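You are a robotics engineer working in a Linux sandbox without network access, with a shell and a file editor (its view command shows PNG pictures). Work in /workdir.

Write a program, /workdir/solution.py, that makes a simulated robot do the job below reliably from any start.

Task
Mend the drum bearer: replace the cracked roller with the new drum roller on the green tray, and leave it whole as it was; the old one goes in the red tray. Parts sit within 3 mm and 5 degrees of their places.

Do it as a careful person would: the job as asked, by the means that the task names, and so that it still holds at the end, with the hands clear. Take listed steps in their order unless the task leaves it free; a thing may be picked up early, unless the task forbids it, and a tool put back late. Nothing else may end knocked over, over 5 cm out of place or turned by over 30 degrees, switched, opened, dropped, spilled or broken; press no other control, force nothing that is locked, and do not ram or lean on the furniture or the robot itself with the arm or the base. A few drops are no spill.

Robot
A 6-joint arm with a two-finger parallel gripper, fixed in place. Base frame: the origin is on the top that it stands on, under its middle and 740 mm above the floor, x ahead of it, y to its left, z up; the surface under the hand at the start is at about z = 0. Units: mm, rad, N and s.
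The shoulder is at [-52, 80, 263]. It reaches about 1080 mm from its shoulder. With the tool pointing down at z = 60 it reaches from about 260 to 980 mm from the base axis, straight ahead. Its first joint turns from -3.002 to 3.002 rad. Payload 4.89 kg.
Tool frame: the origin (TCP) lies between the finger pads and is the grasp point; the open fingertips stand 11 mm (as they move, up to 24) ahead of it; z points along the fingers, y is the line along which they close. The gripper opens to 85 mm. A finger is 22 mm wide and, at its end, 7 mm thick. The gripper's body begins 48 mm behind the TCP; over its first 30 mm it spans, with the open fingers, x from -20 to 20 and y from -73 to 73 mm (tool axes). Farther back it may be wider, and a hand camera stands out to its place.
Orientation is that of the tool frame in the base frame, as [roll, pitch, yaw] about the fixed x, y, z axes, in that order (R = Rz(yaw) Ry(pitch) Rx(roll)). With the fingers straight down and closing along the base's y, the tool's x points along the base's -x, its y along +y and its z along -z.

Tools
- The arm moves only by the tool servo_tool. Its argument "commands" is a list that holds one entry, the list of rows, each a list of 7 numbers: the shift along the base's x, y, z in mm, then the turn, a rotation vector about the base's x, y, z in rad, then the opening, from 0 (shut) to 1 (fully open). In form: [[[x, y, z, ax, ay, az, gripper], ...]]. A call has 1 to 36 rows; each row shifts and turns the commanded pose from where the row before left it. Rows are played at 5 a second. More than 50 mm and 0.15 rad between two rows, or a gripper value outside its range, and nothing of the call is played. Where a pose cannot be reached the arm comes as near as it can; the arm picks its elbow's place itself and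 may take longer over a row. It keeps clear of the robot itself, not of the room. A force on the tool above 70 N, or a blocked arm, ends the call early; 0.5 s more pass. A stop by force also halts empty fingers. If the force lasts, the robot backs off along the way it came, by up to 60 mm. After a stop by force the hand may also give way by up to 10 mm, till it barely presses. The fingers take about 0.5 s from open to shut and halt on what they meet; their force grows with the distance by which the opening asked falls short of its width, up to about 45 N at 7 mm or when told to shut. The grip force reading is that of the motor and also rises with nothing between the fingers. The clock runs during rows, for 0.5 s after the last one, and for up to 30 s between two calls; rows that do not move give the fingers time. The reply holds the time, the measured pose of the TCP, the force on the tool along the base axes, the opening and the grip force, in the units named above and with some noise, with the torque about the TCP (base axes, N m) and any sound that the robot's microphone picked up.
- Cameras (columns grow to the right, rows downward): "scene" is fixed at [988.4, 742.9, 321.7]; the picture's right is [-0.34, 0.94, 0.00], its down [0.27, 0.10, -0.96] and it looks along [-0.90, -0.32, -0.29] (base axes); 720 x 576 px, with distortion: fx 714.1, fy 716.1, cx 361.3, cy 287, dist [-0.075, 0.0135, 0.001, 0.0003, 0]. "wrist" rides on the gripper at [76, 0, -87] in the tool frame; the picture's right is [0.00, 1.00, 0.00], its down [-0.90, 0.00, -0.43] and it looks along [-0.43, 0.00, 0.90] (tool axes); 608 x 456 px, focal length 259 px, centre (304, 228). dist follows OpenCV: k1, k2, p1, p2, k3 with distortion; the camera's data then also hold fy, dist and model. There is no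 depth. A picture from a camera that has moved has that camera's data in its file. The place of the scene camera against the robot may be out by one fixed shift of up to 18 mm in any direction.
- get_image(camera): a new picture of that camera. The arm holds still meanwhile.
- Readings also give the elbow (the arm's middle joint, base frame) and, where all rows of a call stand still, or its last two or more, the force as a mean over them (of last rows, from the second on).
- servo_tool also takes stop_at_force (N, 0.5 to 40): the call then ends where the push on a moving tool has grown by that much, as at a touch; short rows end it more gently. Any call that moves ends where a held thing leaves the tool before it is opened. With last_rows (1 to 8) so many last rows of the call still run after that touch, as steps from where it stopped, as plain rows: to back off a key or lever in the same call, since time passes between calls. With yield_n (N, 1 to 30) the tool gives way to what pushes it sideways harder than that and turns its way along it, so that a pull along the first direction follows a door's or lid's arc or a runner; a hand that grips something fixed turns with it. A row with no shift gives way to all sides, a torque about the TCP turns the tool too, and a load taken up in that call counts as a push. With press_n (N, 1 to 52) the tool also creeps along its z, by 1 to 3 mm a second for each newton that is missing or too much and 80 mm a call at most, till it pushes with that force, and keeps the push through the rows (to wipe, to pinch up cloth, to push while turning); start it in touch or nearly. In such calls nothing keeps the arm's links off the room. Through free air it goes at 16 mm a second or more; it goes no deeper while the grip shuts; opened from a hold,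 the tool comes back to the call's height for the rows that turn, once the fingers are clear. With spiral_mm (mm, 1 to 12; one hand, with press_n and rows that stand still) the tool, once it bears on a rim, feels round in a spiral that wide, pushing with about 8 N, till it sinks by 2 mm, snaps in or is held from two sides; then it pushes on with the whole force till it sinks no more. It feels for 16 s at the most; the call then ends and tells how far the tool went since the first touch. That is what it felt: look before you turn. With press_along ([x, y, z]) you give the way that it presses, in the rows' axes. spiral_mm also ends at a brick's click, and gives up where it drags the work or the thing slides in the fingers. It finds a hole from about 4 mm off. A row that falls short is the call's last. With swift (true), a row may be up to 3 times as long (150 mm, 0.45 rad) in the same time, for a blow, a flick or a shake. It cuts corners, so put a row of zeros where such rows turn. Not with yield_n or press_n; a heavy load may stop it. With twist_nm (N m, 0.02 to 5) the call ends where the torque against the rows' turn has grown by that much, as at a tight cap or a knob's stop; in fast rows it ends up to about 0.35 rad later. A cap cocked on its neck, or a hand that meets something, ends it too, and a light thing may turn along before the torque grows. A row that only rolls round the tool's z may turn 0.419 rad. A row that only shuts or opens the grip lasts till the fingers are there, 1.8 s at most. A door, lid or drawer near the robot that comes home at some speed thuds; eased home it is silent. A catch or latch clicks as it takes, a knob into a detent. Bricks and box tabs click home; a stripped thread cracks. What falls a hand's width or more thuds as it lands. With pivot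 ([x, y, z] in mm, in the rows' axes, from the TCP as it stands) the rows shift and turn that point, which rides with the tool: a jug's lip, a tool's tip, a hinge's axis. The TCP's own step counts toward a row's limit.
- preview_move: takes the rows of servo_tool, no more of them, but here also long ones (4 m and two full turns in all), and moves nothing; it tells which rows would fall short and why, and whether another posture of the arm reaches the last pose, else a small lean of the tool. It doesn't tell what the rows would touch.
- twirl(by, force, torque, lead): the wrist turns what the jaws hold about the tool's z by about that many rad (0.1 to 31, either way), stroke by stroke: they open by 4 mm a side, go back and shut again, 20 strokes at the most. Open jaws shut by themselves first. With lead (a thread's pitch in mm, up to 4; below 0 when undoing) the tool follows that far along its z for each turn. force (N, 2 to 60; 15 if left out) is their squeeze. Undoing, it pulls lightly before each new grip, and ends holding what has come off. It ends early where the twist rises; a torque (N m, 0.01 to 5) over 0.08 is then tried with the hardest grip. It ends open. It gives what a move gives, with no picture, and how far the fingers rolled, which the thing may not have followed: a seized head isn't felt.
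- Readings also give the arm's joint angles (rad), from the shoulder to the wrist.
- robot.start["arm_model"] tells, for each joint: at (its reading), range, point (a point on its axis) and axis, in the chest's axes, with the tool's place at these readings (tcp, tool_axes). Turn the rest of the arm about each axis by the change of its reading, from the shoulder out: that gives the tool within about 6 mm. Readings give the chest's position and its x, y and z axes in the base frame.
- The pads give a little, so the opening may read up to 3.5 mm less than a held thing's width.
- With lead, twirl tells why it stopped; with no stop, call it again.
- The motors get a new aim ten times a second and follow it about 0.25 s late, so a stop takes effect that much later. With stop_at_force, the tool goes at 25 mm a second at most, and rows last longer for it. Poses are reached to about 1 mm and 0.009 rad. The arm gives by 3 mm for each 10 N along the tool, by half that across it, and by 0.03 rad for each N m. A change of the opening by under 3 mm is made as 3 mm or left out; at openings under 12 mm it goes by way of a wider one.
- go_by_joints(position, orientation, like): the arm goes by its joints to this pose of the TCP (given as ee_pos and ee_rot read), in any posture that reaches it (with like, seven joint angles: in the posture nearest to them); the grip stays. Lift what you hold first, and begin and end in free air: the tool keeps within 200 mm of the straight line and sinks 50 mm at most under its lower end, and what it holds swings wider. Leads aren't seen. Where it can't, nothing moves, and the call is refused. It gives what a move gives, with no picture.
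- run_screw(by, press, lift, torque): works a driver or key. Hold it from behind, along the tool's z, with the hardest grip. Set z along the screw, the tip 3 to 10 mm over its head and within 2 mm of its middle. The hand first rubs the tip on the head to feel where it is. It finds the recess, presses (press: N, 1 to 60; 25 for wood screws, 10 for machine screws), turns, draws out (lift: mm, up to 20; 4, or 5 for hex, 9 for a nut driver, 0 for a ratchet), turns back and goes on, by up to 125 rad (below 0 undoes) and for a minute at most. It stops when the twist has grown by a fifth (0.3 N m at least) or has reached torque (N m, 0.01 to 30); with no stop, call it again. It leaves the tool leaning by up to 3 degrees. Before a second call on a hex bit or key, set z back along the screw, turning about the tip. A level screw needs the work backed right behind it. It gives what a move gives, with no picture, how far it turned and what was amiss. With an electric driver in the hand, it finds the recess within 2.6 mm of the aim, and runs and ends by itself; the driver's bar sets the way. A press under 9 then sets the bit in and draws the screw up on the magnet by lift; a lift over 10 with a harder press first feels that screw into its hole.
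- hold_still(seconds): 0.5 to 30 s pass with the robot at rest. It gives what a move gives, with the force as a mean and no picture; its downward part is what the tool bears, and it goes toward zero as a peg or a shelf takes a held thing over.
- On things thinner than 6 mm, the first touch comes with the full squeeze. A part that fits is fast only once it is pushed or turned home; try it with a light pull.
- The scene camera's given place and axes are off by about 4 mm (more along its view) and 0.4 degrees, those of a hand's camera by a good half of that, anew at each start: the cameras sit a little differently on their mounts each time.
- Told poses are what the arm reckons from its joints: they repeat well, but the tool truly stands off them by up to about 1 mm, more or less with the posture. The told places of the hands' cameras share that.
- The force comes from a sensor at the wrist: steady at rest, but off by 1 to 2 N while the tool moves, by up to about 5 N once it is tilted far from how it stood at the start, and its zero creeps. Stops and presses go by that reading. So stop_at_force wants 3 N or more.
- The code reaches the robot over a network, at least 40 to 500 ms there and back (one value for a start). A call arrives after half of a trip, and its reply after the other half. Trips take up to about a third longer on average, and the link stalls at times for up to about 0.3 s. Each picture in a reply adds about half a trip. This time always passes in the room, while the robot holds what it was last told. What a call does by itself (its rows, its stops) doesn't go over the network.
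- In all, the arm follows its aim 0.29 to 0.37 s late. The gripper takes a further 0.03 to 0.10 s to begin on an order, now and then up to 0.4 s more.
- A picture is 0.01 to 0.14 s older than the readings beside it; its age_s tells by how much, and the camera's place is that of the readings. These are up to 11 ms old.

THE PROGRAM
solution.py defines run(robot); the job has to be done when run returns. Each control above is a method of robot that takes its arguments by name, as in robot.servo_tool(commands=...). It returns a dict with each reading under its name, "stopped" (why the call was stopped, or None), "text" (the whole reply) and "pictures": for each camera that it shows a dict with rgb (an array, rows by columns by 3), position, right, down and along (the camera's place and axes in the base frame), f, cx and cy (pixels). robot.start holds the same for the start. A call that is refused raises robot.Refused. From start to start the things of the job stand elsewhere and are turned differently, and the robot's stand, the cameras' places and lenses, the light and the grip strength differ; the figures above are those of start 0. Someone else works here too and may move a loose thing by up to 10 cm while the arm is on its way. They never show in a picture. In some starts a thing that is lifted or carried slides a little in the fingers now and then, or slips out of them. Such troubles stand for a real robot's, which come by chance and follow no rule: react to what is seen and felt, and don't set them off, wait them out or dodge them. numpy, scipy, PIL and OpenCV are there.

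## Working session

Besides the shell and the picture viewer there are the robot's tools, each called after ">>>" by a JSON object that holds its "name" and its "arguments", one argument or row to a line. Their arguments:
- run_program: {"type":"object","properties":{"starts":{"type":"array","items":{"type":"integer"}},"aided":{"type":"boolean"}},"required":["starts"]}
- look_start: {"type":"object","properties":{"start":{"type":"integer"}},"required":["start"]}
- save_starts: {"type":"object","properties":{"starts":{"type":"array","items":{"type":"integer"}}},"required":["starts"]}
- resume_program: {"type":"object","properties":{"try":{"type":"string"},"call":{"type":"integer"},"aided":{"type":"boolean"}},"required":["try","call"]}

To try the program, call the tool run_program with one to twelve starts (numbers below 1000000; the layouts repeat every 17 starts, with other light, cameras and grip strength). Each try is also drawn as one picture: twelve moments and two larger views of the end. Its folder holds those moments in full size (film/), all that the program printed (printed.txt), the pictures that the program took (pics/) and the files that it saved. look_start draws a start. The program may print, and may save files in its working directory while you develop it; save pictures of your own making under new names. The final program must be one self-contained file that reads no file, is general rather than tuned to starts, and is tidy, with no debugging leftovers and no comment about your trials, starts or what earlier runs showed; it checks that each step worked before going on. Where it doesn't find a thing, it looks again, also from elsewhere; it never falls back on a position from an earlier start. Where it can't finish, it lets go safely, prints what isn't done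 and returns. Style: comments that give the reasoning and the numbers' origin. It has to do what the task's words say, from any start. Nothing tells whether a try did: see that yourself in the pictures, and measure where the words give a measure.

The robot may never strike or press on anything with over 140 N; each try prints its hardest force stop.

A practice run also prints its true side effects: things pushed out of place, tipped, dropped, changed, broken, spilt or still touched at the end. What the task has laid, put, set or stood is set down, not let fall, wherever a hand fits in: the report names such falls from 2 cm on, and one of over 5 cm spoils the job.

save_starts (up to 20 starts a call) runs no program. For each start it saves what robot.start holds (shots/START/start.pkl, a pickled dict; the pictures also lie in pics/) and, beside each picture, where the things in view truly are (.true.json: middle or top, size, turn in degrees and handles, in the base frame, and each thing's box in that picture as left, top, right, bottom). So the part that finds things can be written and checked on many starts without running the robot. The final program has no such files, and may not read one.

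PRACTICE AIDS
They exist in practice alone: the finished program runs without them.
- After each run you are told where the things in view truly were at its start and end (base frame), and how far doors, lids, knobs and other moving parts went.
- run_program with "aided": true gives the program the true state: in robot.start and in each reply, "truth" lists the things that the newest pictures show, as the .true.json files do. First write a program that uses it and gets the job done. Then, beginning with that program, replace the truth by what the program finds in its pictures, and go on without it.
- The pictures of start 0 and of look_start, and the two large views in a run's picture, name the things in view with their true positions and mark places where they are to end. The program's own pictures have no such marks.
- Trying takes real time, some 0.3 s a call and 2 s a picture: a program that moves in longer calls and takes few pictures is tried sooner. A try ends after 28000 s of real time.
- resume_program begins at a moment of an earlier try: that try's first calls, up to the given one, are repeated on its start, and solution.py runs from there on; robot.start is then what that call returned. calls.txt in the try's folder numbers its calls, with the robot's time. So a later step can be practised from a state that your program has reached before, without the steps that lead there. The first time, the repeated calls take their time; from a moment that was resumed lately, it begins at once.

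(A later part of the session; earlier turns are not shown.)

```bash
cd /workdir && ls runs && cat runs/014_start3/log.txt | cut -c1-220
```

```text
002_start0
003_start0
004_start0
004_start1
004_start14
005_start2
006_start0
006_start1
006_start14
006_start3
006_start6
007_start3
008_start3
009_start3
010_start3
011_start0
012_start0
013_start10
013_start11
013_start12
013_start14
013_start2
013_start3
013_start4
013_start5
013_start6
013_start7
013_start8
013_start9
014_start3
015_start3
1 picture scene
2 move<climb<look_from_above 1.4 [237.7, 390.0, 319.9] [3.142, 0.0, 3.141] F [0.2, 1.0, 0.0] w 85.3
4 move<look_from_above<search 5.0 [91.0, 458.8, 319.4] [3.141, -0.26, -1.642] F [1.6, 0.0, -0.4] w 85.3
5 picture wrist
7 move<look_from_above<search 6.8 [-19.3, 453.1, 320.4] [-3.14, -0.262, -1.395] F [1.5, 0.5, -1.2] w 85.3
8 picture wrist
    sight_bearer (array([127.14, 462.24]), array([ 25.77, 419.53])) 2.0s
9 move<come_down<calibrate 10.7 [127.8, 462.2, 320.3] [-3.141, -0.259, -1.712] F [1.1, 0.2, -0.3] w 85.3
10 move<come_down<calibrate 12.8 [126.8, 462.3, 114.7] [-3.141, -0.259, -1.712] F [0.9, 0.0, 0.5] w 85.3
12 move<look_from<calibrate 14.2 [127.3, 462.0, 110.3] [-3.142, -0.437, -1.721] F [1.5, 0.4, -0.2] w 85.3
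13 picture wrist
15 move<look_from<calibrate 17.8 [126.8, 462.1, 110.3] [3.138, -0.001, -0.414] F [0.0, 0.1, -0.1] w 85.3
16 picture wrist
18 move<look_from<calibrate 23.4 [126.8, 462.1, 109.9] [-3.136, -0.005, -3.016] F [-0.2, 0.4, -0.2] w 85.3
19 picture wrist
    mount [ 1.52 -1.44 -0.67  0.   -0.   -0.  ] [124.02 461.17] [ 22.3  418.65]
    fit_part new roller [-116.51  241.87   15.51] tilt 1.1 under 3.9 d [3.46 0.41 0.51] s 1.00 0.0s
    fit_part new roller [ 22.29 418.84  33.53] tilt 1.2 under 21.9 d [ 6.58  1.38 18.53] s 1.00 0.0s
    fit_part new roller [-116.51  241.87   15.5 ] tilt 1.1 under 3.9 d [2.8  1.44 0.5 ] s 1.00 0.0s
    measure new roller [-116.51  241.87   15.51] tilt 1.1 under 3.9 0.1s
21 move<look_from<look_closely 28.5 [126.8, 462.3, 99.6] [3.133, 0.0, -0.916] F [0.8, -0.4, 0.1] w 85.3
22 picture wrist
23 move<look_from<look_closely 31.0 [127.1, 462.2, 99.5] [-3.134, 0.004, -1.711] F [0.2, 0.2, -0.2] w 85.3
24 picture wrist
    fit_bearer daxle [-0.11  0.13] dtwin [0.16 0.14] s 0.85 0.1s
    fit_part axle cap [123.92 461.63  61.42] tilt 0.7 under 55.0 d [-3.22 -0.61  0.07] s 0.96 0.0s
    fit_part axle cap [123.92 461.64  61.42] tilt 0.7 under 54.9 d [-0.1   0.47  0.07] s 0.96 0.0s
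    fit_part axle cap [ 21.77 418.96  61.32] tilt 6.7 under 53.8 d [ 39.87 -14.43  50.97] s 0.98 0.0s
    measure axle cap [123.92 461.64  61.42] tilt 0.7 under 54.9 0.1s
    grasp_pose turn 0.00 lean 0.00 0.0s
27 move<pick<bring 33.4 [124.3, 461.9, 100.2] [3.138, 0.0, -1.71] F [0.3, 0.6, -0.2] w 35.6
28 move<pick<bring 34.5 [123.2, 461.8, 101.2] [3.138, 0.002, -1.71] F [0.8, -0.3, -0.9] w 35.6
29 picture wrist
    fit_part axle cap [124.02 461.23  61.37] tilt 0.6 under 54.9 d [ 0.1  -0.4  -0.05] s 0.96 0.0s
    grasp_pose turn 0.00 lean 0.00 0.0s
30 ease_down<pick<bring 36.4 [124.0, 460.9, 88.2] [-3.135, -0.005, -1.703] F [0.5, -0.2, -0.5] w 35.6
31 ease_down<pick<bring 37.7 [123.7, 462.0, 82.9] [3.14, 0.002, -1.711] F [0.5, -0.2, -0.6] w 35.6
32 ease_down<pick<bring 38.9 [124.9, 460.8, 81.0] [3.14, 0.003, -1.711] F [-0.1, 0.2, -0.3] w 35.6
33 set_fingers<pick<bring 40.2 [124.9, 460.8, 81.0] [3.14, 0.003, -1.711] F [-0.36, -0.17, -0.2] w 22.8
34 pull_cap<pick<bring 43.0 [124.6, 460.7, 88.7] [3.14, -0.003, -1.709] F [0.0, -0.19, -1.01] w 19.6 heard: pop
35 shift<pick<bring 44.4 [124.5, 460.5, 93.4] [3.14, -0.003, -1.709] F [0.2, 0.6, -0.2] w 19.6
36 move<pick<bring 45.5 [124.6, 460.6, 106.0] [3.14, -0.003, -1.709] F [-0.2, 0.6, -0.3] w 19.6
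37 move<lay<bring 47.0 [166.6, 370.1, 106.2] [-3.136, 0.002, -1.854] F [-0.8, -0.3, -0.6] w 19.6
38 move<lay<bring 48.6 [167.7, 370.5, 50.4] [3.138, 0.0, -1.854] F [0.3, 0.1, 0.1] w 19.6
39 shift<lay<bring 52.1 [167.9, 370.8, 25.8] [3.138, 0.0, -1.854] F [0.1, -0.2, 0.7] w 19.6 stopped in row 15:
40 set_fingers<release<lay 53.9 [168.0, 370.8, 25.7] [3.138, 0.0, -1.854] F [0.3, -0.06, 0.05] w 35.6
41 move<release<lay 55.6 [167.7, 369.5, 99.9] [3.138, 0.0, -1.854] F [0.4, -0.4, -0.7] w 35.6
43 move<look_from<look_closely 58.0 [166.8, 370.4, 99.9] [-3.138, 0.002, -1.049] F [0.2, -0.1, -0.5] w 85.3
44 picture wrist
45 move<look_from<look_closely 60.5 [166.8, 370.4, 99.7] [-3.138, 0.002, -1.852] F [0.7, 0.0, -0.3] w 85.3
46 picture wrist
    fit_part axle cap [167.67 370.84   6.33] tilt 0.9 under -0.2 d [ 0.53  0.59 -0.02] s 0.96 0.0s
    fit_part axle cap [167.67 370.82   6.36] tilt 0.9 under -0.1 d [ 0.61  0.62 -3.99] s 0.97 0.0s
    fit_part axle cap [ 19.95 421.6   59.67] tilt 0.9 under 53.2 d [ 49.87 -50.14  49.32] s 0.83 0.0s
    fit_part axle cap [167.67 370.82   6.36] tilt 0.9 under -0.1 d [ 0.73 -0.07 -3.99] s 0.97 0.0s
    measure axle cap [167.67 370.82   6.36] tilt 0.9 under -0.1 0.1s
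48 move<look_from<look_closely 63.4 [127.1, 462.5, 99.5] [3.134, -0.006, -0.916] F [0.3, -0.2, -1.9] w 85.3
49 picture wrist
50 move<look_from<look_closely 65.9 [127.2, 462.5, 101.0] [-3.136, 0.002, -1.718] F [0.6, 0.5, -0.3] w 85.3
51 picture wrist
    fit_bearer daxle [0.07 0.06] dtwin [0.3  0.17] s 0.89 0.1s
    fit_part thrust collar [124.18 461.11  50.57] tilt 2.8 under 44.9 d [-2.96 -1.14  0.57] s 1.00 0.0s
    fit_part thrust collar [124.18 461.11  50.57] tilt 2.7 under 44.9 d [ 0.16 -0.06  0.57] s 1.00 0.0s
    measure thrust collar [124.18 461.11  50.57] tilt 2.8 under 44.9 0.1s
    grasp_pose turn 0.00 lean 0.00 0.0s
54 move<pick<bring 67.5 [124.1, 461.5, 99.7] [3.138, -0.002, -1.707] F [0.6, 0.6, -0.1] w 44.0
55 move<pick<bring 68.6 [124.5, 460.5, 90.6] [-3.137, 0.002, -1.707] F [0.2, -0.3, -0.5] w 44.0
56 picture wrist
    fit_part thrust collar [124.28 460.88  50.56] tilt 2.8 under 44.9 d [ 0.1  -0.22 -0.01] s 1.00 0.0s
    grasp_pose turn 0.00 lean 0.00 0.0s
57 ease_down<pick<bring 70.5 [124.0, 461.5, 77.2] [3.138, 0.0, -1.707] F [0.3, 0.2, 0.3] w 44.0
58 ease_down<pick<bring 71.6 [124.0, 460.8, 73.1] [-3.138, 0.0, -1.716] F [0.5, 0.6, -0.3] w 44.0
59 ease_down<pick<bring 72.8 [124.0, 460.8, 71.3] [-3.138, 0.0, -1.705] F [0.8, 0.8, -0.1] w 44.0
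60 set_fingers<pick<bring 74.1 [124.0, 460.8, 71.3] [-3.138, 0.0, -1.705] F [0.43, 0.71, -0.11] w 30.8
61 pick<bring<park 75.8 [124.0, 460.7, 71.3] [-3.138, 0.0, -1.705] F [0.37, 0.5, 0.02] w 28.0
62 shift<pick<bring 78.0 [124.5, 460.5, 93.1] [-3.138, 0.0, -1.705] F [0.4, 0.1, -0.8] w 28.0
63 move<pick<bring 79.1 [124.7, 460.5, 106.5] [3.136, -0.002, -1.705] F [-0.1, -0.8, 0.2] w 28.0
64 move<lay<bring 80.7 [74.5, 549.9, 106.1] [-3.14, 0.043, -1.601] F [0.1, -0.4, -0.5] w 28.0
65 move<lay<bring 82.2 [75.7, 549.2, 49.5] [-3.141, 0.05, -1.592] F [0.0, -0.1, -0.3] w 28.0
66 shift<lay<bring 85.6 [75.6, 549.3, 26.8] [-3.141, 0.05, -1.592] F [0.1, 0.0, -0.2] w 28.0 stopped in row 14:
67 set_fingers<release<lay 86.9 [75.6, 549.3, 26.8] [-3.141, 0.05, -1.592] F [-0.1, 0.06, -0.39] w 44.0
68 move<release<lay 88.6 [75.5, 548.7, 99.8] [-3.141, 0.05, -1.592] F [0.7, 0.6, -1.0] w 44.0
70 move<look_from<look_closely 91.1 [74.8, 550.4, 99.9] [-3.14, -0.005, -0.801] F [0.4, 0.1, -0.6] w 85.3
71 picture wrist
72 move<look_from<look_closely 93.6 [74.6, 550.4, 99.8] [3.138, -0.002, -1.599] F [0.8, -0.9, 0.0] w 85.3
73 picture wrist
    fit_part thrust collar [ 75.54 550.88   5.85] tilt 2.8 under 0.2 d [0.4  0.64 0.85] s 0.98 0.0s
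    fit_part thrust collar [ 21.93 418.27  49.61] tilt 0.4 under 44.5 d [29.96 21.91 40.61] s 0.65 0.0s
    fit_part thrust collar [ 75.54 550.88   5.86] tilt 2.9 under 0.2 d [ 0.53  0.67 -3.14] s 0.98 0.0s
    fit_part thrust collar [ 75.54 550.88   5.86] tilt 2.9 under 0.2 d [ 0.98  0.32 -3.14] s 0.98 0.0s
    measure thrust collar [ 75.54 550.88   5.85] tilt 2.8 under 0.2 0.1s
75 move<look_from<look_closely 96.0 [127.0, 462.6, 99.9] [-3.136, 0.005, -0.913] F [-0.5, 0.3, -0.4] w 85.3
76 picture wrist
77 move<look_from<look_closely 98.5 [127.6, 462.2, 99.8] [3.136, 0.003, -1.721] F [0.5, -0.1, -0.7] w 85.3
78 picture wrist
    fit_bearer daxle [-0.55  1.12] dtwin [0.17 0.05] s 0.82 0.0s
    fit_part cracked roller [124.08 461.15  34.42] tilt 0.3 under 23.3 d [-3.06 -1.1   0.42] s 1.00 0.0s
    fit_part cracked roller [124.08 461.15  34.42] tilt 0.3 under 23.3 d [ 0.6  -1.14  0.42] s 1.00 0.0s
    fit_part cracked roller [124.07 461.15  34.41] tilt 0.3 under 23.3 d [ 7.84 -8.32 19.41] s 1.00 0.0s
    fit_part cracked roller [124.07 461.15  34.41] tilt 0.3 under 23.3 d [ -0.6  -11.57  19.41] s 1.00 0.0s
    measure cracked roller [124.08 461.15  34.42] tilt 0.3 under 23.3 0.1s
    grasp_pose turn 0.00 lean 0.00 0.0s
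80 move<pick<bring 100.0 [124.0, 460.6, 100.5] [3.138, -0.001, -1.704] F [0.3, 0.3, -0.9] w 74.3
81 move<pick<bring 101.4 [124.2, 460.4, 71.8] [-3.14, -0.004, -1.712] F [1.4, -0.1, 0.4] w 74.3
82 picture wrist
    fit_part cracked roller [124.18 460.95  34.27] tilt 0.2 under 23.2 d [ 0.1  -0.2  -0.15] s 0.98 0.0s
    grasp_pose turn 0.00 lean 0.00 0.0s
83 ease_down<pick<bring 103.5 [124.2, 461.8, 53.7] [-3.141, 0.005, -1.703] F [0.2, 0.1, -0.4] w 74.3
84 ease_down<pick<bring 104.8 [124.5, 460.6, 49.3] [-3.14, -0.003, -1.712] F [0.0, -0.3, 0.3] w 74.3
85 ease_down<pick<bring 105.9 [123.7, 461.3, 46.8] [-3.14, -0.003, -1.712] F [0.6, 0.1, 0.3] w 74.3
86 set_fingers<pick<bring 107.3 [123.7, 461.2, 46.8] [3.141, 0.005, -1.712] F [0.54, 0.28, 0.34] w 61.2
87 pick<bring<scrap_old_roller 109.5 [123.9, 461.3, 47.0] [-3.14, 0.004, -1.712] F [0.62, -0.15, 0.25] w 57.3
88 shift<pick<bring 112.6 [123.8, 460.9, 90.5] [-3.14, 0.004, -1.712] F [0.4, -0.4, -0.6] w 57.3
89 move<pick<bring 113.7 [123.7, 460.9, 104.3] [-3.14, 0.004, -1.712] F [0.2, -0.2, -1.0] w 57.3
90 move<lay_in_red_tray<bring 115.9 [245.6, 632.9, 103.5] [3.138, 0.002, -1.857] F [0.6, -0.3, -1.0] w 57.3
91 picture wrist
    fit_held d [-0.26 -0.4  -0.15] y 0.14 tilt 0.1 s 0.86 0.0s
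92 move<lay<lay_in_red_tray 117.2 [245.5, 632.9, 103.6] [3.138, 0.002, -1.857] F [0.7, -0.6, -1.1] w 57.3
93 move<lay<lay_in_red_tray 118.7 [245.7, 631.4, 51.3] [-3.14, 0.014, -1.857] F [1.0, 0.2, -0.4] w 57.3
94 shift<lay<lay_in_red_tray 122.2 [245.9, 631.7, 28.1] [-3.138, 0.014, -1.857] F [0.4, -1.3, 0.6] w 57.3 stopped in row 14:
95 set_fingers<release<lay 123.6 [245.9, 631.7, 28.1] [-3.138, 0.014, -1.857] F [0.07, -1.02, 0.16] w 73.6
96 move<release<lay 125.3 [245.8, 631.5, 99.8] [-3.138, 0.014, -1.857] F [-0.2, 0.8, -1.2] w 73.6
98 move<look_from<look_closely 127.7 [245.9, 631.9, 99.9] [3.138, 0.003, -1.054] F [0.2, 0.3, -0.6] w 85.3
99 picture wrist
100 move<look_from<look_closely 130.2 [246.1, 631.9, 99.8] [-3.138, 0.0, -1.857] F [0.5, 0.5, -0.4] w 85.3
101 picture wrist
    fit_part cracked roller [245.6  631.44  15.2 ] tilt 0.3 under 4.1 d [-0.05 -0.76  0.2 ] s 1.00 0.0s
    fit_part cracked roller [245.6  631.44  15.2 ] tilt 0.3 under 4.1 d [ 1.39 -1.75  0.2 ] s 1.00 0.0s
    fit_part cracked roller [245.6  631.44  15.2 ] tilt 0.3 under 4.1 d [-0.3  -2.66  0.2 ] s 1.00 0.0s
    measure cracked roller [245.6  631.44  15.2 ] tilt 0.3 under 4.1 0.1s
103 move<look_from<look_closely 134.5 [-116.6, 241.8, 100.1] [3.138, 0.0, -0.138] F [0.3, 0.0, -0.2] w 85.3
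104 picture wrist
105 move<look_from<look_closely 137.0 [-117.0, 242.1, 100.0] [3.14, -0.005, -0.939] F [0.8, -0.2, -1.2] w 85.3
106 picture wrist
    fit_part new roller [-116.11  241.38   15.2 ] tilt 0.7 under 3.8 d [ 0.4  -0.49 -0.3 ] s 0.99 0.0s
    fit_part new roller [-116.11  241.38   15.2 ] tilt 0.7 under 3.8 d [1.72 0.36 0.2 ] s 0.99 0.0s
    fit_part new roller [-116.11  241.38   15.2 ] tilt 0.7 under 3.8 d [ 2.02 -1.27  0.2 ] s 0.99 0.0s
    measure new roller [-116.11  241.38   15.2 ] tilt 0.7 under 3.8 0.1s
    grasp_pose turn 0.00 lean 0.00 0.0s
108 move<pick<bring 138.5 [-115.9, 242.0, 100.0] [-3.138, 0.003, -0.939] F [0.5, 0.8, -0.4] w 74.3
109 move<pick<bring 140.0 [-115.9, 241.0, 53.4] [-3.14, 0.0, -0.948] F [0.4, 0.3, 0.0] w 74.3
110 picture wrist
    fit_part new roller [-115.95  241.11   15.29] tilt 0.5 under 4.0 d [ 0.16 -0.27  0.09] s 0.97 0.0s
    grasp_pose turn -0.00 lean 0.00 0.0s
111 ease_down<pick<bring 142.1 [-115.8, 240.9, 34.3] [-3.14, -0.002, -0.939] F [-0.2, -0.1, -0.6] w 74.3
112 ease_down<pick<bring 143.3 [-115.9, 240.9, 31.0] [3.135, 0.003, -0.937] F [-0.1, 0.2, -1.1] w 74.3
113 ease_down<pick<bring 144.4 [-116.1, 241.9, 27.9] [-3.14, -0.001, -0.939] F [0.4, -0.3, 0.0] w 74.3
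114 set_fingers<pick<bring 145.8 [-116.2, 241.0, 27.8] [-3.14, -0.001, -0.939] F [0.29, -0.46, 0.34] w 61.2
115 pick<bring<mount_part 147.5 [-116.4, 241.6, 28.0] [-3.14, -0.001, -0.937] F [0.24, -0.66, 0.99] w 58.0
116 move<pick<bring 149.2 [-116.1, 241.0, 103.4] [-3.14, -0.001, -0.939] F [0.2, -0.2, -1.5] w 58.0
117 move<line_up<slide_on 152.0 [123.6, 463.2, 102.8] [3.14, -0.011, -1.707] F [0.2, -0.2, -1.7] w 58.0
118 picture wrist
    fit_held d [-0.27  0.06 -0.24] y 0.27 tilt -0.0 s 0.80 0.0s
    fit_bearer daxle [-0.12  0.08] dtwin [-0.12  0.08] s 0.91 0.0s
119 ease_down<slide_on<bring 153.5 [123.4, 462.0, 98.2] [3.14, -0.011, -1.707] F [0.5, 0.4, -1.1] w 58.0
120 ease_down<slide_on<bring 154.8 [123.5, 462.0, 93.4] [-3.135, -0.009, -1.707] F [-0.1, -0.5, -0.5] w 58.0
121 ease_down<slide_on<bring 156.0 [124.1, 462.6, 90.1] [3.136, -0.002, -1.707] F [0.0, 0.3, -1.4] w 58.0
122 shift<slide_on<bring 158.3 [124.0, 462.7, 79.0] [3.138, -0.002, -1.707] F [0.7, -0.7, 0.0] w 58.0 stopped in row 9: 
123 slide_on<bring<mount_part 165.5 [124.1, 461.4, 47.0] [-3.138, 0.0, -1.707] F [0.31, -1.46, 3.68] w 58.0 the tool went since the first touch: [-0.1, -1.1, -31.9] stopped in row 2: it sank and bears again, or is held f
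124 set_fingers<release<slide_on 166.8 [124.1, 461.4, 46.9] [-3.138, 0.0, -1.707] F [0.27, -0.22, 0.37] w 74.1
125 move<release<slide_on 168.3 [123.7, 461.2, 100.0] [-3.138, 0.0, -1.707] F [0.7, -0.1, -0.2] w 74.1
127 move<look_from<look_closely 170.8 [123.7, 463.3, 99.7] [3.134, -0.002, -0.906] F [-0.3, -0.2, -0.4] w 84.8
128 picture wrist
129 move<look_from<look_closely 173.3 [123.8, 462.1, 99.6] [-3.135, 0.001, -1.712] F [-0.1, 0.6, -0.8] w 84.8
130 picture wrist
    fit_bearer daxle [ 0.05 -0.06] dtwin [ 0.05 -0.06] s 0.85 0.1s
    fit_part new roller [123.88 461.38  34.3 ] tilt 0.6 under 23.0 d [ 0.41 -0.9   0.3 ] s 1.00 0.0s
    fit_part new roller [123.88 461.38  34.3 ] tilt 0.6 under 23.0 d [ 0.41 -0.9   0.3 ] s 1.00 0.0s
    fit_part new roller [123.88 461.39  34.29] tilt 0.6 under 23.0 d [ 7.12 -6.36 19.29] s 1.00 0.0s
    fit_part new roller [ 22.72 418.58  34.61] tilt 0.3 under 23.4 d [12.28 -0.27 19.61] s 0.89 0.0s
    fit_part new roller [123.88 461.39  34.29] tilt 0.6 under 23.0 d [-0.82 -9.81 19.29] s 1.00 0.0s
    measure new roller [123.88 461.38  34.3 ] tilt 0.6 under 23.0 0.1s
132 move<look_from<look_closely 176.2 [76.2, 550.5, 100.7] [3.138, -0.004, -0.797] F [-0.2, 0.8, 0.2] w 84.8
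133 picture wrist
134 move<look_from<look_closely 178.7 [75.5, 551.4, 100.1] [3.142, 0.002, -1.599] F [0.5, 0.3, -0.6] w 84.8
135 picture wrist
    fit_part thrust collar [ 75.53 550.45   6.65] tilt 1.5 under 1.3 d [-0.01 -0.43  0.8 ] s 1.00 0.0s
    fit_part thrust collar [ 21.71 418.1   49.65] tilt 0.2 under 44.6 d [30.33 21.91 40.65] s 0.67 0.0s
    fit_part thrust collar [ 75.53 550.45   6.65] tilt 1.5 under 1.3 d [ 0.86  0.36 -2.35] s 1.00 0.0s
    fit_part thrust collar [ 75.53 550.44   6.66] tilt 1.6 under 1.3 d [ 0.83 -0.15 -2.34] s 1.00 0.0s
    measure thrust collar [ 75.53 550.45   6.65] tilt 1.5 under 1.3 0.1s
    grasp_pose turn 0.00 lean 0.00 0.0s
137 move<pick<bring 180.8 [75.4, 550.2, 100.3] [3.142, 0.002, -1.599] F [-0.2, 1.1, -0.4] w 44.4
138 move<pick<bring 182.4 [75.6, 550.9, 46.2] [3.142, 0.002, -1.599] F [0.2, 0.4, -0.2] w 44.4
139 picture wrist
    fit_part thrust collar [ 75.43 550.24   6.53] tilt 1.5 under 1.2 d [-0.11 -0.21 -0.11] s 0.93 0.0s
    grasp_pose turn -0.00 lean 0.00 0.0s
140 ease_down<pick<bring 184.3 [75.6, 549.7, 33.1] [3.142, 0.002, -1.599] F [0.1, 0.1, -0.6] w 44.4
141 ease_down<pick<bring 185.4 [75.5, 551.0, 30.3] [3.142, 0.002, -1.599] F [0.0, 0.9, -0.3] w 44.4
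142 ease_down<pick<bring 186.5 [74.5, 549.8, 27.2] [-3.14, -0.007, -1.599] F [-0.2, -0.2, 0.2] w 44.4
143 set_fingers<pick<bring 187.9 [74.5, 549.8, 27.2] [-3.14, -0.007, -1.599] F [-0.08, -0.26, 0.13] w 31.2
144 pick<bring<mount_part 189.6 [74.5, 549.9, 27.2] [-3.14, -0.007, -1.599] F [-0.12, -0.22, 0.14] w 28.0
145 move<pick<bring 191.3 [75.0, 549.4, 105.7] [-3.14, -0.007, -1.599] F [-0.1, -0.1, -0.6] w 28.0
146 move<line_up<slide_on 192.9 [123.2, 461.5, 105.8] [3.135, 0.016, -1.705] F [0.1, 0.2, -0.6] w 28.0
147 picture wrist
    fit_held d [-0.39  0.67 -1.49] y 0.47 tilt -2.0 s 0.89 0.0s
    fit_bearer daxle [ 0.25 -0.88] dtwin [-0.09 -0.08] s 0.89 0.0s
148 ease_down<slide_on<bring 194.4 [124.2, 462.1, 99.6] [-3.14, 0.017, -1.705] F [0.2, -0.4, -0.8] w 28.0
149 ease_down<slide_on<bring 195.6 [123.5, 461.1, 96.2] [-3.14, 0.017, -1.705] F [0.7, 0.0, -0.7] w 28.0
150 ease_down<slide_on<bring 196.7 [123.6, 461.1, 92.9] [-3.14, 0.017, -1.705] F [0.7, 0.0, 0.1] w 28.0
151 shift<slide_on<bring 198.8 [123.5, 461.1, 82.2] [-3.14, 0.016, -1.709] F [-0.1, 0.2, -0.6] w 28.0 stopped in row 8: 
152 slide_on<bring<mount_part 204.0 [124.3, 460.2, 72.3] [3.138, 0.017, -1.714] F [-0.21, -2.23, 6.0] w 28.0 the tool went since the first touch: [0.9, -0.9, -10.0] stopped in row 2: it sank and bears again, or is held f
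153 set_fingers<release<slide_on 205.3 [124.3, 460.2, 72.3] [3.138, 0.017, -1.714] F [-0.03, 0.42, 0.11] w 44.0
154 move<release<slide_on 206.7 [124.4, 460.2, 99.8] [3.138, 0.017, -1.714] F [0.4, 0.2, -0.3] w 44.0
156 move<look_from<look_closely 209.1 [124.3, 462.3, 99.7] [-3.138, 0.005, -0.909] F [-0.3, 0.3, 0.4] w 85.3
157 picture wrist
158 move<look_from<look_closely 211.6 [123.0, 462.1, 99.5] [3.142, -0.003, -1.703] F [0.0, -0.1, 0.0] w 85.3
159 picture wrist
    fit_bearer daxle [ 0.51 -0.69] dtwin [0.14 0.17] s 0.90 0.1s
    fit_part thrust collar [124.48 461.53  50.48] tilt 3.0 under 44.8 d [ 1.   -0.76  0.48] s 1.00 0.0s
    fit_part thrust collar [124.48 461.53  50.48] tilt 3.0 under 44.8 d [ 1.   -0.76  0.48] s 1.00 0.0s
    fit_part thrust collar [124.4  461.81  50.05] tilt 36.2 under 37.7 d [ 15.09 -19.    41.05] s 0.94 0.0s
    measure thrust collar [124.48 461.53  50.48] tilt 3.0 under 44.8 0.1s
161 move<look_from<look_closely 214.3 [167.2, 371.5, 100.4] [-3.14, 0.0, -1.056] F [-0.6, 0.1, -0.7] w 85.3
162 picture wrist
163 move<look_from<look_closely 216.8 [167.8, 370.8, 100.2] [-3.14, 0.0, -1.853] F [-0.4, 0.5, -0.6] w 85.3
164 picture wrist
    fit_part axle cap [167.74 370.53   6.77] tilt 1.0 under 0.2 d [ 0.07 -0.29  0.41] s 0.96 0.0s
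    fit_part axle cap [167.74 370.53   6.78] tilt 1.0 under 0.3 d [ 0.76  0.25 -3.57] s 0.96 0.0s
    fit_part axle cap [ 19.77 421.76  59.17] tilt 1.8 under 52.5 d [ 49.29 -49.06  48.82] s 0.92 0.0s
    fit_part axle cap [167.74 370.53   6.78] tilt 1.0 under 0.3 d [ 0.68 -0.18 -3.57] s 0.96 0.0s
    measure axle cap [167.74 370.53   6.77] tilt 1.0 under 0.2 0.1s
    grasp_pose turn 0.00 lean 0.00 0.0s
166 move<pick<bring 218.9 [167.9, 370.1, 99.9] [-3.14, 0.0, -1.853] F [-0.1, 0.5, 0.2] w 36.0
167 move<pick<bring 220.4 [167.3, 370.6, 46.4] [3.135, -0.002, -1.854] F [0.2, 0.4, 0.1] w 36.0
168 picture wrist
    fit_part axle cap [167.74 370.53   6.77] tilt 1.0 under 0.2 d [0. 0. 0.] s 0.00 0.0s
169 set_fingers<release<recover 221.9 [167.3, 370.5, 46.4] [3.135, -0.002, -1.854] F [0.22, 0.49, 0.17] w 51.9
170 move<release<recover 223.4 [168.1, 370.3, 100.3] [-3.14, 0.002, -1.854] F [0.9, -0.2, -1.7] w 51.9
171 recover<bring<mount_part 225.8 [168.1, 370.3, 100.2] [-3.14, 0.002, -1.854] F [0.86, 0.03, -1.47] w 51.9
173 move<look_from<look_closely 228.2 [167.3, 370.3, 100.0] [3.142, -0.004, -1.052] F [0.2, -0.6, -0.6] w 85.3
174 picture wrist
175 move<look_from<look_closely 230.7 [167.3, 370.4, 99.9] [3.141, -0.004, -1.855] F [0.5, 0.2, -0.6] w 85.3
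176 picture wrist
    fit_part axle cap [112.39 355.95   6.79] tilt 1.3 under 0.2 d [ 0.51  0.25 -3.56] s 0.96 0.0s
    fit_part axle cap [ 20.55 421.1   59.87] tilt 0.4 under 53.5 d [ 49.87 -49.78  49.52] s 0.89 0.0s
    fit_part axle cap [112.39 355.95   6.79] tilt 1.3 under 0.2 d [ 0.39 -0.22 -3.56] s 0.96 0.0s
    measure axle cap [112.39 355.95   6.79] tilt 1.3 under 0.2 0.1s
178 move<look_from<look_closely 233.6 [112.4, 356.1, 99.7] [3.138, 0.006, -0.916] F [0.3, -0.6, -0.4] w 85.3
179 picture wrist
180 move<look_from<look_closely 236.1 [112.6, 356.0, 99.6] [-3.136, 0.0, -1.719] F [0.0, -0.3, -1.1] w 85.3
181 picture wrist
    fit_part axle cap [112.1  356.     6.29] tilt 0.7 under -0.2 d [-0.29  0.05 -0.5 ] s 0.97 0.0s
    fit_part axle cap [ 15.28 425.8   55.67] tilt 5.9 under 48.3 d [ 51.93 -45.9   45.32] s 0.90 0.0s
    fit_part axle cap [112.1 356.    6.3] tilt 0.7 under -0.2 d [ 0.64  0.58 -4.05] s 0.97 0.0s
    fit_part axle cap [112.1 356.    6.3] tilt 0.7 under -0.2 d [ 0.65  0.08 -4.05] s 0.97 0.0s
    measure axle cap [112.1  356.     6.29] tilt 0.7 under -0.2 0.1s
    grasp_pose turn 0.00 lean 0.00 0.0s
183 move<pick<bring 237.5 [112.0, 356.1, 100.2] [3.138, -0.002, -1.719] F [0.3, 0.2, -0.5] w 36.0
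184 move<pick<bring 239.1 [112.2, 355.7, 46.0] [-3.136, -0.002, -1.71] F [-0.4, 0.8, -0.2] w 36.0
185 picture wrist
    fit_part axle cap [112.43 355.68   6.23] tilt 0.7 under -0.2 d [ 0.33 -0.32 -0.06] s 1.00 0.0s
    grasp_pose turn 0.00 lean 0.00 0.0s
186 ease_down<pick<bring 241.0 [112.1, 356.0, 32.5] [3.138, -0.004, -1.719] F [-0.4, -0.2, -0.6] w 36.0
187 ease_down<pick<bring 242.1 [113.0, 355.9, 28.9] [-3.138, 0.005, -1.719] F [-0.2, 0.2, -0.8] w 36.0
188 ease_down<pick<bring 243.2 [112.1, 355.4, 25.0] [3.137, 0.002, -1.719] F [0.5, -0.2, -0.3] w 36.0
189 set_fingers<pick<bring 244.6 [112.1, 355.4, 24.9] [3.136, 0.002, -1.711] F [0.06, -0.41, -0.53] w 23.2
190 pick<bring<mount_part 246.3 [112.1, 355.4, 25.0] [3.136, 0.002, -1.711] F [0.02, -0.42, -0.41] w 19.6
191 move<pick<bring 248.3 [112.2, 355.5, 105.7] [-3.138, 0.004, -1.711] F [-0.6, 0.9, -0.1] w 19.6
192 move<line_up<slide_on 249.8 [123.7, 462.5, 104.4] [3.142, -0.012, -1.71] F [0.3, 0.1, 0.2] w 19.6
193 picture wrist
    fit_held d [ 0.11  1.15 -1.79] y 0.05 tilt -1.6 s 0.84 0.0s
    fit_bearer daxle [ 0.46 -0.89] dtwin [0.07 0.04] s 0.92 0.0s
194 ease_down<slide_on<bring 251.4 [123.8, 462.3, 99.4] [3.142, -0.012, -1.71] F [-0.1, -1.0, 0.1] w 19.6
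195 ease_down<slide_on<bring 252.7 [123.3, 461.2, 95.3] [3.142, -0.012, -1.71] F [-0.2, -0.5, -0.1] w 19.6
196 ease_down<slide_on<bring 253.8 [123.1, 462.6, 91.8] [3.14, -0.004, -1.702] F [0.2, -0.1, 0.0] w 19.6
197 shift<slide_on<bring 255.4 [123.0, 462.5, 88.6] [3.14, -0.004, -1.702] F [0.2, -0.1, 0.7] w 19.6 stopped in row 5: 
198 slide_on<bring<mount_part 259.9 [124.6, 460.9, 80.4] [-3.14, -0.002, -1.702] F [-0.02, -1.27, 6.16] w 19.6 the tool went since the first touch: [1.4, -1.6, -8.3] heard: snap stopped in row 2: it sank and bears again,
199 shift<snap_cap<slide_on 261.0 [124.5, 460.9, 80.4] [-3.141, -0.004, -1.702] F [0.9, 0.9, -6.8] w 19.6
200 set_fingers<release<slide_on 262.8 [124.5, 460.9, 80.4] [-3.141, -0.004, -1.702] F [0.97, 0.1, -0.9] w 35.1
201 move<release<slide_on 263.9 [124.1, 460.9, 102.0] [-3.141, -0.004, -1.702] F [0.3, 0.6, -0.1] w 35.1
203 move<look_from<look_closely 266.3 [123.5, 462.6, 99.7] [-3.141, 0.002, -0.909] F [0.3, 0.8, -1.1] w 84.8
204 picture wrist
205 move<look_from<look_closely 268.8 [123.5, 462.6, 99.5] [3.141, 0.002, -1.703] F [0.5, 0.1, -0.7] w 84.8
206 picture wrist
    fit_bearer daxle [ 0.35 -0.99] dtwin [-0.05 -0.07] s 0.85 0.1s
    fit_part axle cap [124.1  461.08  62.06] tilt 0.4 under 55.6 d [ 0.63 -1.21  0.71] s 0.96 0.0s
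    fit_part axle cap [124.1  461.08  62.06] tilt 0.4 under 55.6 d [ 0.63 -1.21  0.71] s 0.96 0.0s
    fit_part axle cap [ 22.09 418.78  61.57] tilt 8.4 under 53.8 d [ 39.13 -14.34  51.22] s 0.95 0.0s
    measure axle cap [124.1  461.08  62.06] tilt 0.4 under 55.6 0.1s
207 move<do<run 270.7 [123.7, 461.4, 201.2] [-3.14, -0.262, -1.709] F [0.6, 1.0, -0.3] w 84.8
```

View /workdir/start0/pics/000_scene.png

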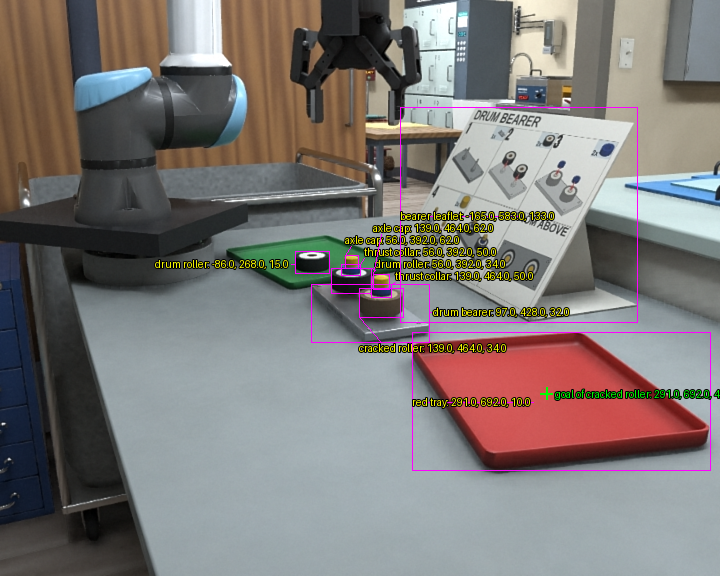

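```bash
cd /workdir && ls runs/014_start3 | head -70 && cat runs/014_start3/printed.txt; cat runs/015_start3/log.txt | cut -c1-200 | head -80; cat x1.py
```

```text
cal.pkl
calls.txt
film
film.png
log.txt
pics
printed.txt
solution.py
t_001.json
t_001.png
t_005.json
t_005.png
t_008.json
t_008.png
t_013.json
t_013.png
t_016.json
t_016.png
t_019.json
t_019.png
t_022.json
t_022.png
t_024.json
t_024.png
t_029.json
t_029.png
t_044.json
t_044.png
t_046.json
t_046.png
t_049.json
t_049.png
t_051.json
t_051.png
t_056.json
t_056.png
t_071.json
t_071.png
t_073.json
t_073.png
t_076.json
t_076.png
t_078.json
t_078.png
t_082.json
t_082.png
t_091.json
t_091.png
t_099.json
t_099.png
t_101.json
t_101.png
t_104.json
t_104.png
t_106.json
t_106.png
t_110.json
t_110.png
t_118.json
t_118.png
t_128.json
t_128.png
t_130.json
t_130.png
t_133.json
t_133.png
t_135.json
t_135.png
t_139.json
t_139.png
Done: take off the axle cap.
Done: take off the thrust collar.
Done: lay the cracked roller in the red tray.
Done: fit the new roller.
Done: fit the thrust collar.
The axle cap: it is no longer where it was; trying again.
Done: snap on the axle cap.
calls 207 time 270.7
def run(robot):
    a=Arm(robot); np.set_printoptions(precision=2,suppress=True)
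    a.move(at_least(a.pose,320)); a.move(over([124,461],320,lean=.26)); a.move(over([124,461],120))
    p0=a.pose.position; t=np.append(heading(azimuth(p0)+np.pi/2),0); r=np.append(heading(azimuth(p0)),0)
    q0=np.array(a.reply['joint angles']); c=np.zeros(3); out=[]
    def st(d):
        nonlocal c
        c=c+d; a.play([[*d,0,0,0]]); e=a.pose.position-p0
        out.append('%.1f,%.1f,%.0f>%.1f,%.1f,%.1f %s'%(c@t,c@r,c[2],e@t,e@r,e[2],np.round((np.array(a.reply['joint angles'])-q0)*1000).astype(int)[[0,1,3,4,5,6]].tolist()))
    for s in [.3]*8+[-.3]*8: st(t*s)
    for s in [.3]*6+[-.3]*6: st(r*s)
    for s in range(8): st(-2*UP)
    print('\n'.join(out))cat: runs/015_start3/log.txt: No such file or directory
```

```bash
cd /workdir && cat runs/015_start3/printed.txt; grep -h "ease_down" runs/014_start3/log.txt | cut -c1-100
```

```text
0.3,0.0,0>-0.0,-0.1,0.0 [0, 0, 0, 0, 0, 0]
0.6,0.0,0>-0.0,-0.1,0.0 [0, 0, 0, 0, 0, 0]
0.9,0.0,0>0.8,-0.3,0.1 [1, -2, 1, 0, 0, 2]
1.2,0.0,0>0.8,-0.3,0.1 [1, -2, 1, 0, 0, 2]
1.5,0.0,0>0.8,-0.3,0.1 [1, -2, 1, 0, 0, 2]
1.8,0.0,0>0.8,-0.3,0.1 [1, -2, 1, 0, 0, 2]
2.1,0.0,0>1.8,-0.6,0.2 [3, -2, 1, 1, 0, 3]
2.4,0.0,0>1.8,-0.6,0.1 [3, -2, 1, 1, 0, 3]
2.1,0.0,0>1.8,-0.6,0.1 [3, -2, 1, 1, 0, 3]
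1.8,0.0,0>1.8,-0.6,0.1 [3, -2, 1, 1, 0, 3]
1.5,0.0,0>0.9,-0.3,0.1 [1, 0, 1, 0, 0, 2]
1.2,0.0,0>0.9,-0.3,0.1 [1, 0, 1, 1, 0, 2]
0.9,0.0,0>0.9,-0.3,0.1 [1, 0, 1, 1, 0, 2]
0.6,0.0,0>-0.1,-0.1,0.2 [0, 0, 0, 0, 0, 0]
0.3,0.0,0>-0.1,-0.1,0.2 [0, 0, 0, 0, 0, 0]
0.0,0.0,0>-0.1,-0.1,0.2 [0, 0, 0, 0, 0, 0]
0.0,0.3,0>-0.1,-0.1,0.2 [0, 0, 0, 0, 0, 0]
0.0,0.6,0>-0.1,-0.1,0.2 [0, 0, 0, 0, 0, 0]
0.0,0.9,0>-0.1,-0.1,0.2 [0, 0, 0, 0, 0, 0]
0.0,1.2,0>0.1,0.9,0.1 [1, 2, -2, 0, 0, 2]
0.0,1.5,0>0.1,0.9,0.1 [1, 2, -2, 0, 0, 2]
0.0,1.8,0>0.1,0.9,0.1 [1, 2, -2, 0, 0, 2]
0.0,1.5,0>0.1,0.9,0.1 [1, 2, -2, 0, 0, 2]
0.0,1.2,0>0.1,0.9,0.1 [1, 2, -2, 0, 0, 2]
0.0,0.9,0>0.1,0.9,0.1 [1, 2, -2, 0, 0, 2]
0.0,0.6,0>-0.2,0.0,-0.1 [0, 0, 0, 1, 0, 0]
0.0,0.3,0>-0.2,0.1,-0.1 [0, 0, 0, 1, 0, 0]
0.0,0.0,0>-0.2,0.1,-0.1 [0, 0, 0, 1, 0, 0]
0.0,0.0,-2>-0.1,0.0,-1.9 [0, 5, 1, 7, 0, 0]
0.0,0.0,-4>-0.1,-0.2,-4.2 [0, 10, 3, 14, 0, 0]
0.0,0.0,-6>0.0,0.2,-6.2 [0, 16, 5, 21, 0, 0]
0.0,0.0,-8>-0.1,-0.1,-8.2 [0, 21, 6, 27, 0, 0]
0.0,0.0,-10>-0.4,-0.9,-10.6 [-2, 24, 10, 34, 0, -2]
0.0,0.0,-12>-0.3,-0.8,-12.6 [0, 29, 12, 40, 0, -2]
0.0,0.0,-14>-0.4,-0.9,-13.5 [0, 31, 12, 45, 0, -2]
0.0,0.0,-16>-0.5,-0.9,-15.8 [0, 36, 13, 50, 0, -2]
30 ease_down<pick<bring 36.4 [124.0, 460.9, 88.2] [-3.135, -0.005, -1.703] F [0.5, -0.2, -0.5] w 35.
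31 ease_down<pick<bring 37.7 [123.7, 462.0, 82.9] [3.14, 0.002, -1.711] F [0.5, -0.2, -0.6] w 35.6
32 ease_down<pick<bring 38.9 [124.9, 460.8, 81.0] [3.14, 0.003, -1.711] F [-0.1, 0.2, -0.3] w 35.6
57 ease_down<pick<bring 70.5 [124.0, 461.5, 77.2] [3.138, 0.0, -1.707] F [0.3, 0.2, 0.3] w 44.0
58 ease_down<pick<bring 71.6 [124.0, 460.8, 73.1] [-3.138, 0.0, -1.716] F [0.5, 0.6, -0.3] w 44.0
59 ease_down<pick<bring 72.8 [124.0, 460.8, 71.3] [-3.138, 0.0, -1.705] F [0.8, 0.8, -0.1] w 44.0
83 ease_down<pick<bring 103.5 [124.2, 461.8, 53.7] [-3.141, 0.005, -1.703] F [0.2, 0.1, -0.4] w 74.3
84 ease_down<pick<bring 104.8 [124.5, 460.6, 49.3] [-3.14, -0.003, -1.712] F [0.0, -0.3, 0.3] w 74.3
85 ease_down<pick<bring 105.9 [123.7, 461.3, 46.8] [-3.14, -0.003, -1.712] F [0.6, 0.1, 0.3] w 74.3
111 ease_down<pick<bring 142.1 [-115.8, 240.9, 34.3] [-3.14, -0.002, -0.939] F [-0.2, -0.1, -0.6] w 
112 ease_down<pick<bring 143.3 [-115.9, 240.9, 31.0] [3.135, 0.003, -0.937] F [-0.1, 0.2, -1.1] w 74
113 ease_down<pick<bring 144.4 [-116.1, 241.9, 27.9] [-3.14, -0.001, -0.939] F [0.4, -0.3, 0.0] w 74
119 ease_down<slide_on<bring 153.5 [123.4, 462.0, 98.2] [3.14, -0.011, -1.707] F [0.5, 0.4, -1.1] w 
120 ease_down<slide_on<bring 154.8 [123.5, 462.0, 93.4] [-3.135, -0.009, -1.707] F [-0.1, -0.5, -0.5
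121 ease_down<slide_on<bring 156.0 [124.1, 462.6, 90.1] [3.136, -0.002, -1.707] F [0.0, 0.3, -1.4] w
140 ease_down<pick<bring 184.3 [75.6, 549.7, 33.1] [3.142, 0.002, -1.599] F [0.1, 0.1, -0.6] w 44.4
141 ease_down<pick<bring 185.4 [75.5, 551.0, 30.3] [3.142, 0.002, -1.599] F [0.0, 0.9, -0.3] w 44.4
142 ease_down<pick<bring 186.5 [74.5, 549.8, 27.2] [-3.14, -0.007, -1.599] F [-0.2, -0.2, 0.2] w 44.
148 ease_down<slide_on<bring 194.4 [124.2, 462.1, 99.6] [-3.14, 0.017, -1.705] F [0.2, -0.4, -0.8] w
149 ease_down<slide_on<bring 195.6 [123.5, 461.1, 96.2] [-3.14, 0.017, -1.705] F [0.7, 0.0, -0.7] w 
150 ease_down<slide_on<bring 196.7 [123.6, 461.1, 92.9] [-3.14, 0.017, -1.705] F [0.7, 0.0, 0.1] w 2
186 ease_down<pick<bring 241.0 [112.1, 356.0, 32.5] [3.138, -0.004, -1.719] F [-0.4, -0.2, -0.6] w 3
187 ease_down<pick<bring 242.1 [113.0, 355.9, 28.9] [-3.138, 0.005, -1.719] F [-0.2, 0.2, -0.8] w 36
188 ease_down<pick<bring 243.2 [112.1, 355.4, 25.0] [3.137, 0.002, -1.719] F [0.5, -0.2, -0.3] w 36.
194 ease_down<slide_on<bring 251.4 [123.8, 462.3, 99.4] [3.142, -0.012, -1.71] F [-0.1, -1.0, 0.1] w
195 ease_down<slide_on<bring 252.7 [123.3, 461.2, 95.3] [3.142, -0.012, -1.71] F [-0.2, -0.5, -0.1] 
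196 ease_down<slide_on<bring 253.8 [123.1, 462.6, 91.8] [3.14, -0.004, -1.702] F [0.2, -0.1, 0.0] w 
```

```bash
cd /workdir && ls runs/013_start14 | head -100 | tr '\n' ' '; echo; cat runs/013_start14/printed.txt | cut -c1-250 | head -120; cat runs/013_start14/calls.txt | cut -c1-160 | head -100
```

```text
calls.txt film film.png log.txt pics printed.txt solution.py t_003.json t_003.png t_005.json t_005.png t_007.json t_007.png t_009.json t_009.png t_011.json t_011.png t_013.json t_013.png t_016.json t_016.png t_018.json t_018.png t_023.json t_023.png t_026.json t_026.png t_028.json t_028.png t_030.json t_030.png t_032.json t_032.png t_036.json t_036.png t_039.json t_039.png t_041.json t_041.png t_046.json t_046.png t_049.json t_049.png t_051.json t_051.png t_053.json t_053.png t_055.json t_055.png t_059.json t_059.png t_062.json t_062.png t_064.json t_064.png t_069.json t_069.png t_072.json t_072.png t_074.json t_074.png t_076.json t_076.png t_078.json t_078.png t_082.json t_082.png t_084.json t_084.png t_085.json t_085.png t_089.json t_089.png t_091.json t_091.png t_096.json t_096.png t_099.json t_099.png t_101.json t_101.png t_104.json t_104.png t_105.json t_105.png t_106.json t_106.png 
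pull pop [0.1, 0.4, 0.1] -0.1 30.0
102 go [309.0, -302.2, 102.0] 0.0 ['stopped in row 8: the held thing left the tool; the commande']
DROP drum roller
[([285.0, -164.0, 29.0], 90)]
STOP tumbled
1 1.2 s servo_tool
2 3.6 s servo_tool
3 3.9 s get_image
4 7.1 s servo_tool
5 7.3 s get_image
6 12.3 s servo_tool
7 12.6 s get_image
8 14.4 s servo_tool
9 14.7 s get_image
10 19.7 s servo_tool
11 19.9 s get_image
12 23.2 s servo_tool
13 23.4 s get_image
14 24.8 s servo_tool
15 26.7 s servo_tool
16 26.9 s get_image
17 28.3 s servo_tool
18 28.6 s get_image
19 30.0 s servo_tool
20 31.2 s servo_tool
21 32.5 s servo_tool
22 33.7 s servo_tool
23 34.0 s get_image
24 35.6 s servo_tool
25 38.2 s servo_tool
26 38.5 s get_image
27 39.9 s servo_tool
28 40.1 s get_image
29 41.9 s servo_tool
30 42.2 s get_image
31 43.8 s servo_tool
32 44.0 s get_image
33 47.1 s servo_tool
34 48.5 s servo_tool
35 50.2 s servo_tool
36 50.4 s get_image
37 52.0 s servo_tool
38 53.7 s servo_tool
39 54.0 s get_image
40 55.4 s servo_tool
41 55.6 s get_image
42 57.0 s servo_tool
43 58.3 s servo_tool
44 59.5 s servo_tool
45 60.8 s servo_tool
46 61.1 s get_image
47 62.7 s servo_tool
48 64.5 s servo_tool
49 64.8 s get_image
50 66.6 s servo_tool
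51 66.8 s get_image
52 68.6 s servo_tool
53 68.9 s get_image
54 70.5 s servo_tool
55 70.7 s get_image
56 73.7 s servo_tool
57 75.1 s servo_tool
58 76.8 s servo_tool
59 77.0 s get_image
60 79.0 s servo_tool
61 80.7 s servo_tool
62 81.0 s get_image
63 82.4 s servo_tool
64 82.6 s get_image
65 84.0 s servo_tool
66 85.3 s servo_tool
67 86.5 s servo_tool
68 87.8 s servo_tool
69 88.1 s get_image
70 89.7 s servo_tool
71 91.8 s servo_tool
72 92.0 s get_image
73 94.0 s servo_tool
74 94.3 s get_image
75 96.9 s servo_tool
76 97.2 s get_image
77 98.8 s servo_tool
78 99.0 s get_image
79 102.0 s servo_tool
80 103.4 s servo_tool
81 105.1 s servo_tool
82 105.3 s get_image
83 109.1 s servo_tool
84 109.4 s get_image
85 109.8 s get_image
86 113.0 s servo_tool
87 114.3 s servo_tool
88 117.0 s servo_tool
89 117.2 s get_image
90 118.8 s servo_tool
91 119.1 s get_image
92 120.5 s servo_tool
93 121.7 s servo_tool
94 123.0 s servo_tool
95 124.3 s servo_tool
96 124.5 s get_image
97 126.1 s servo_tool
98 128.3 s servo_tool
99 128.6 s get_image
100 130.8 s servo_tool
```

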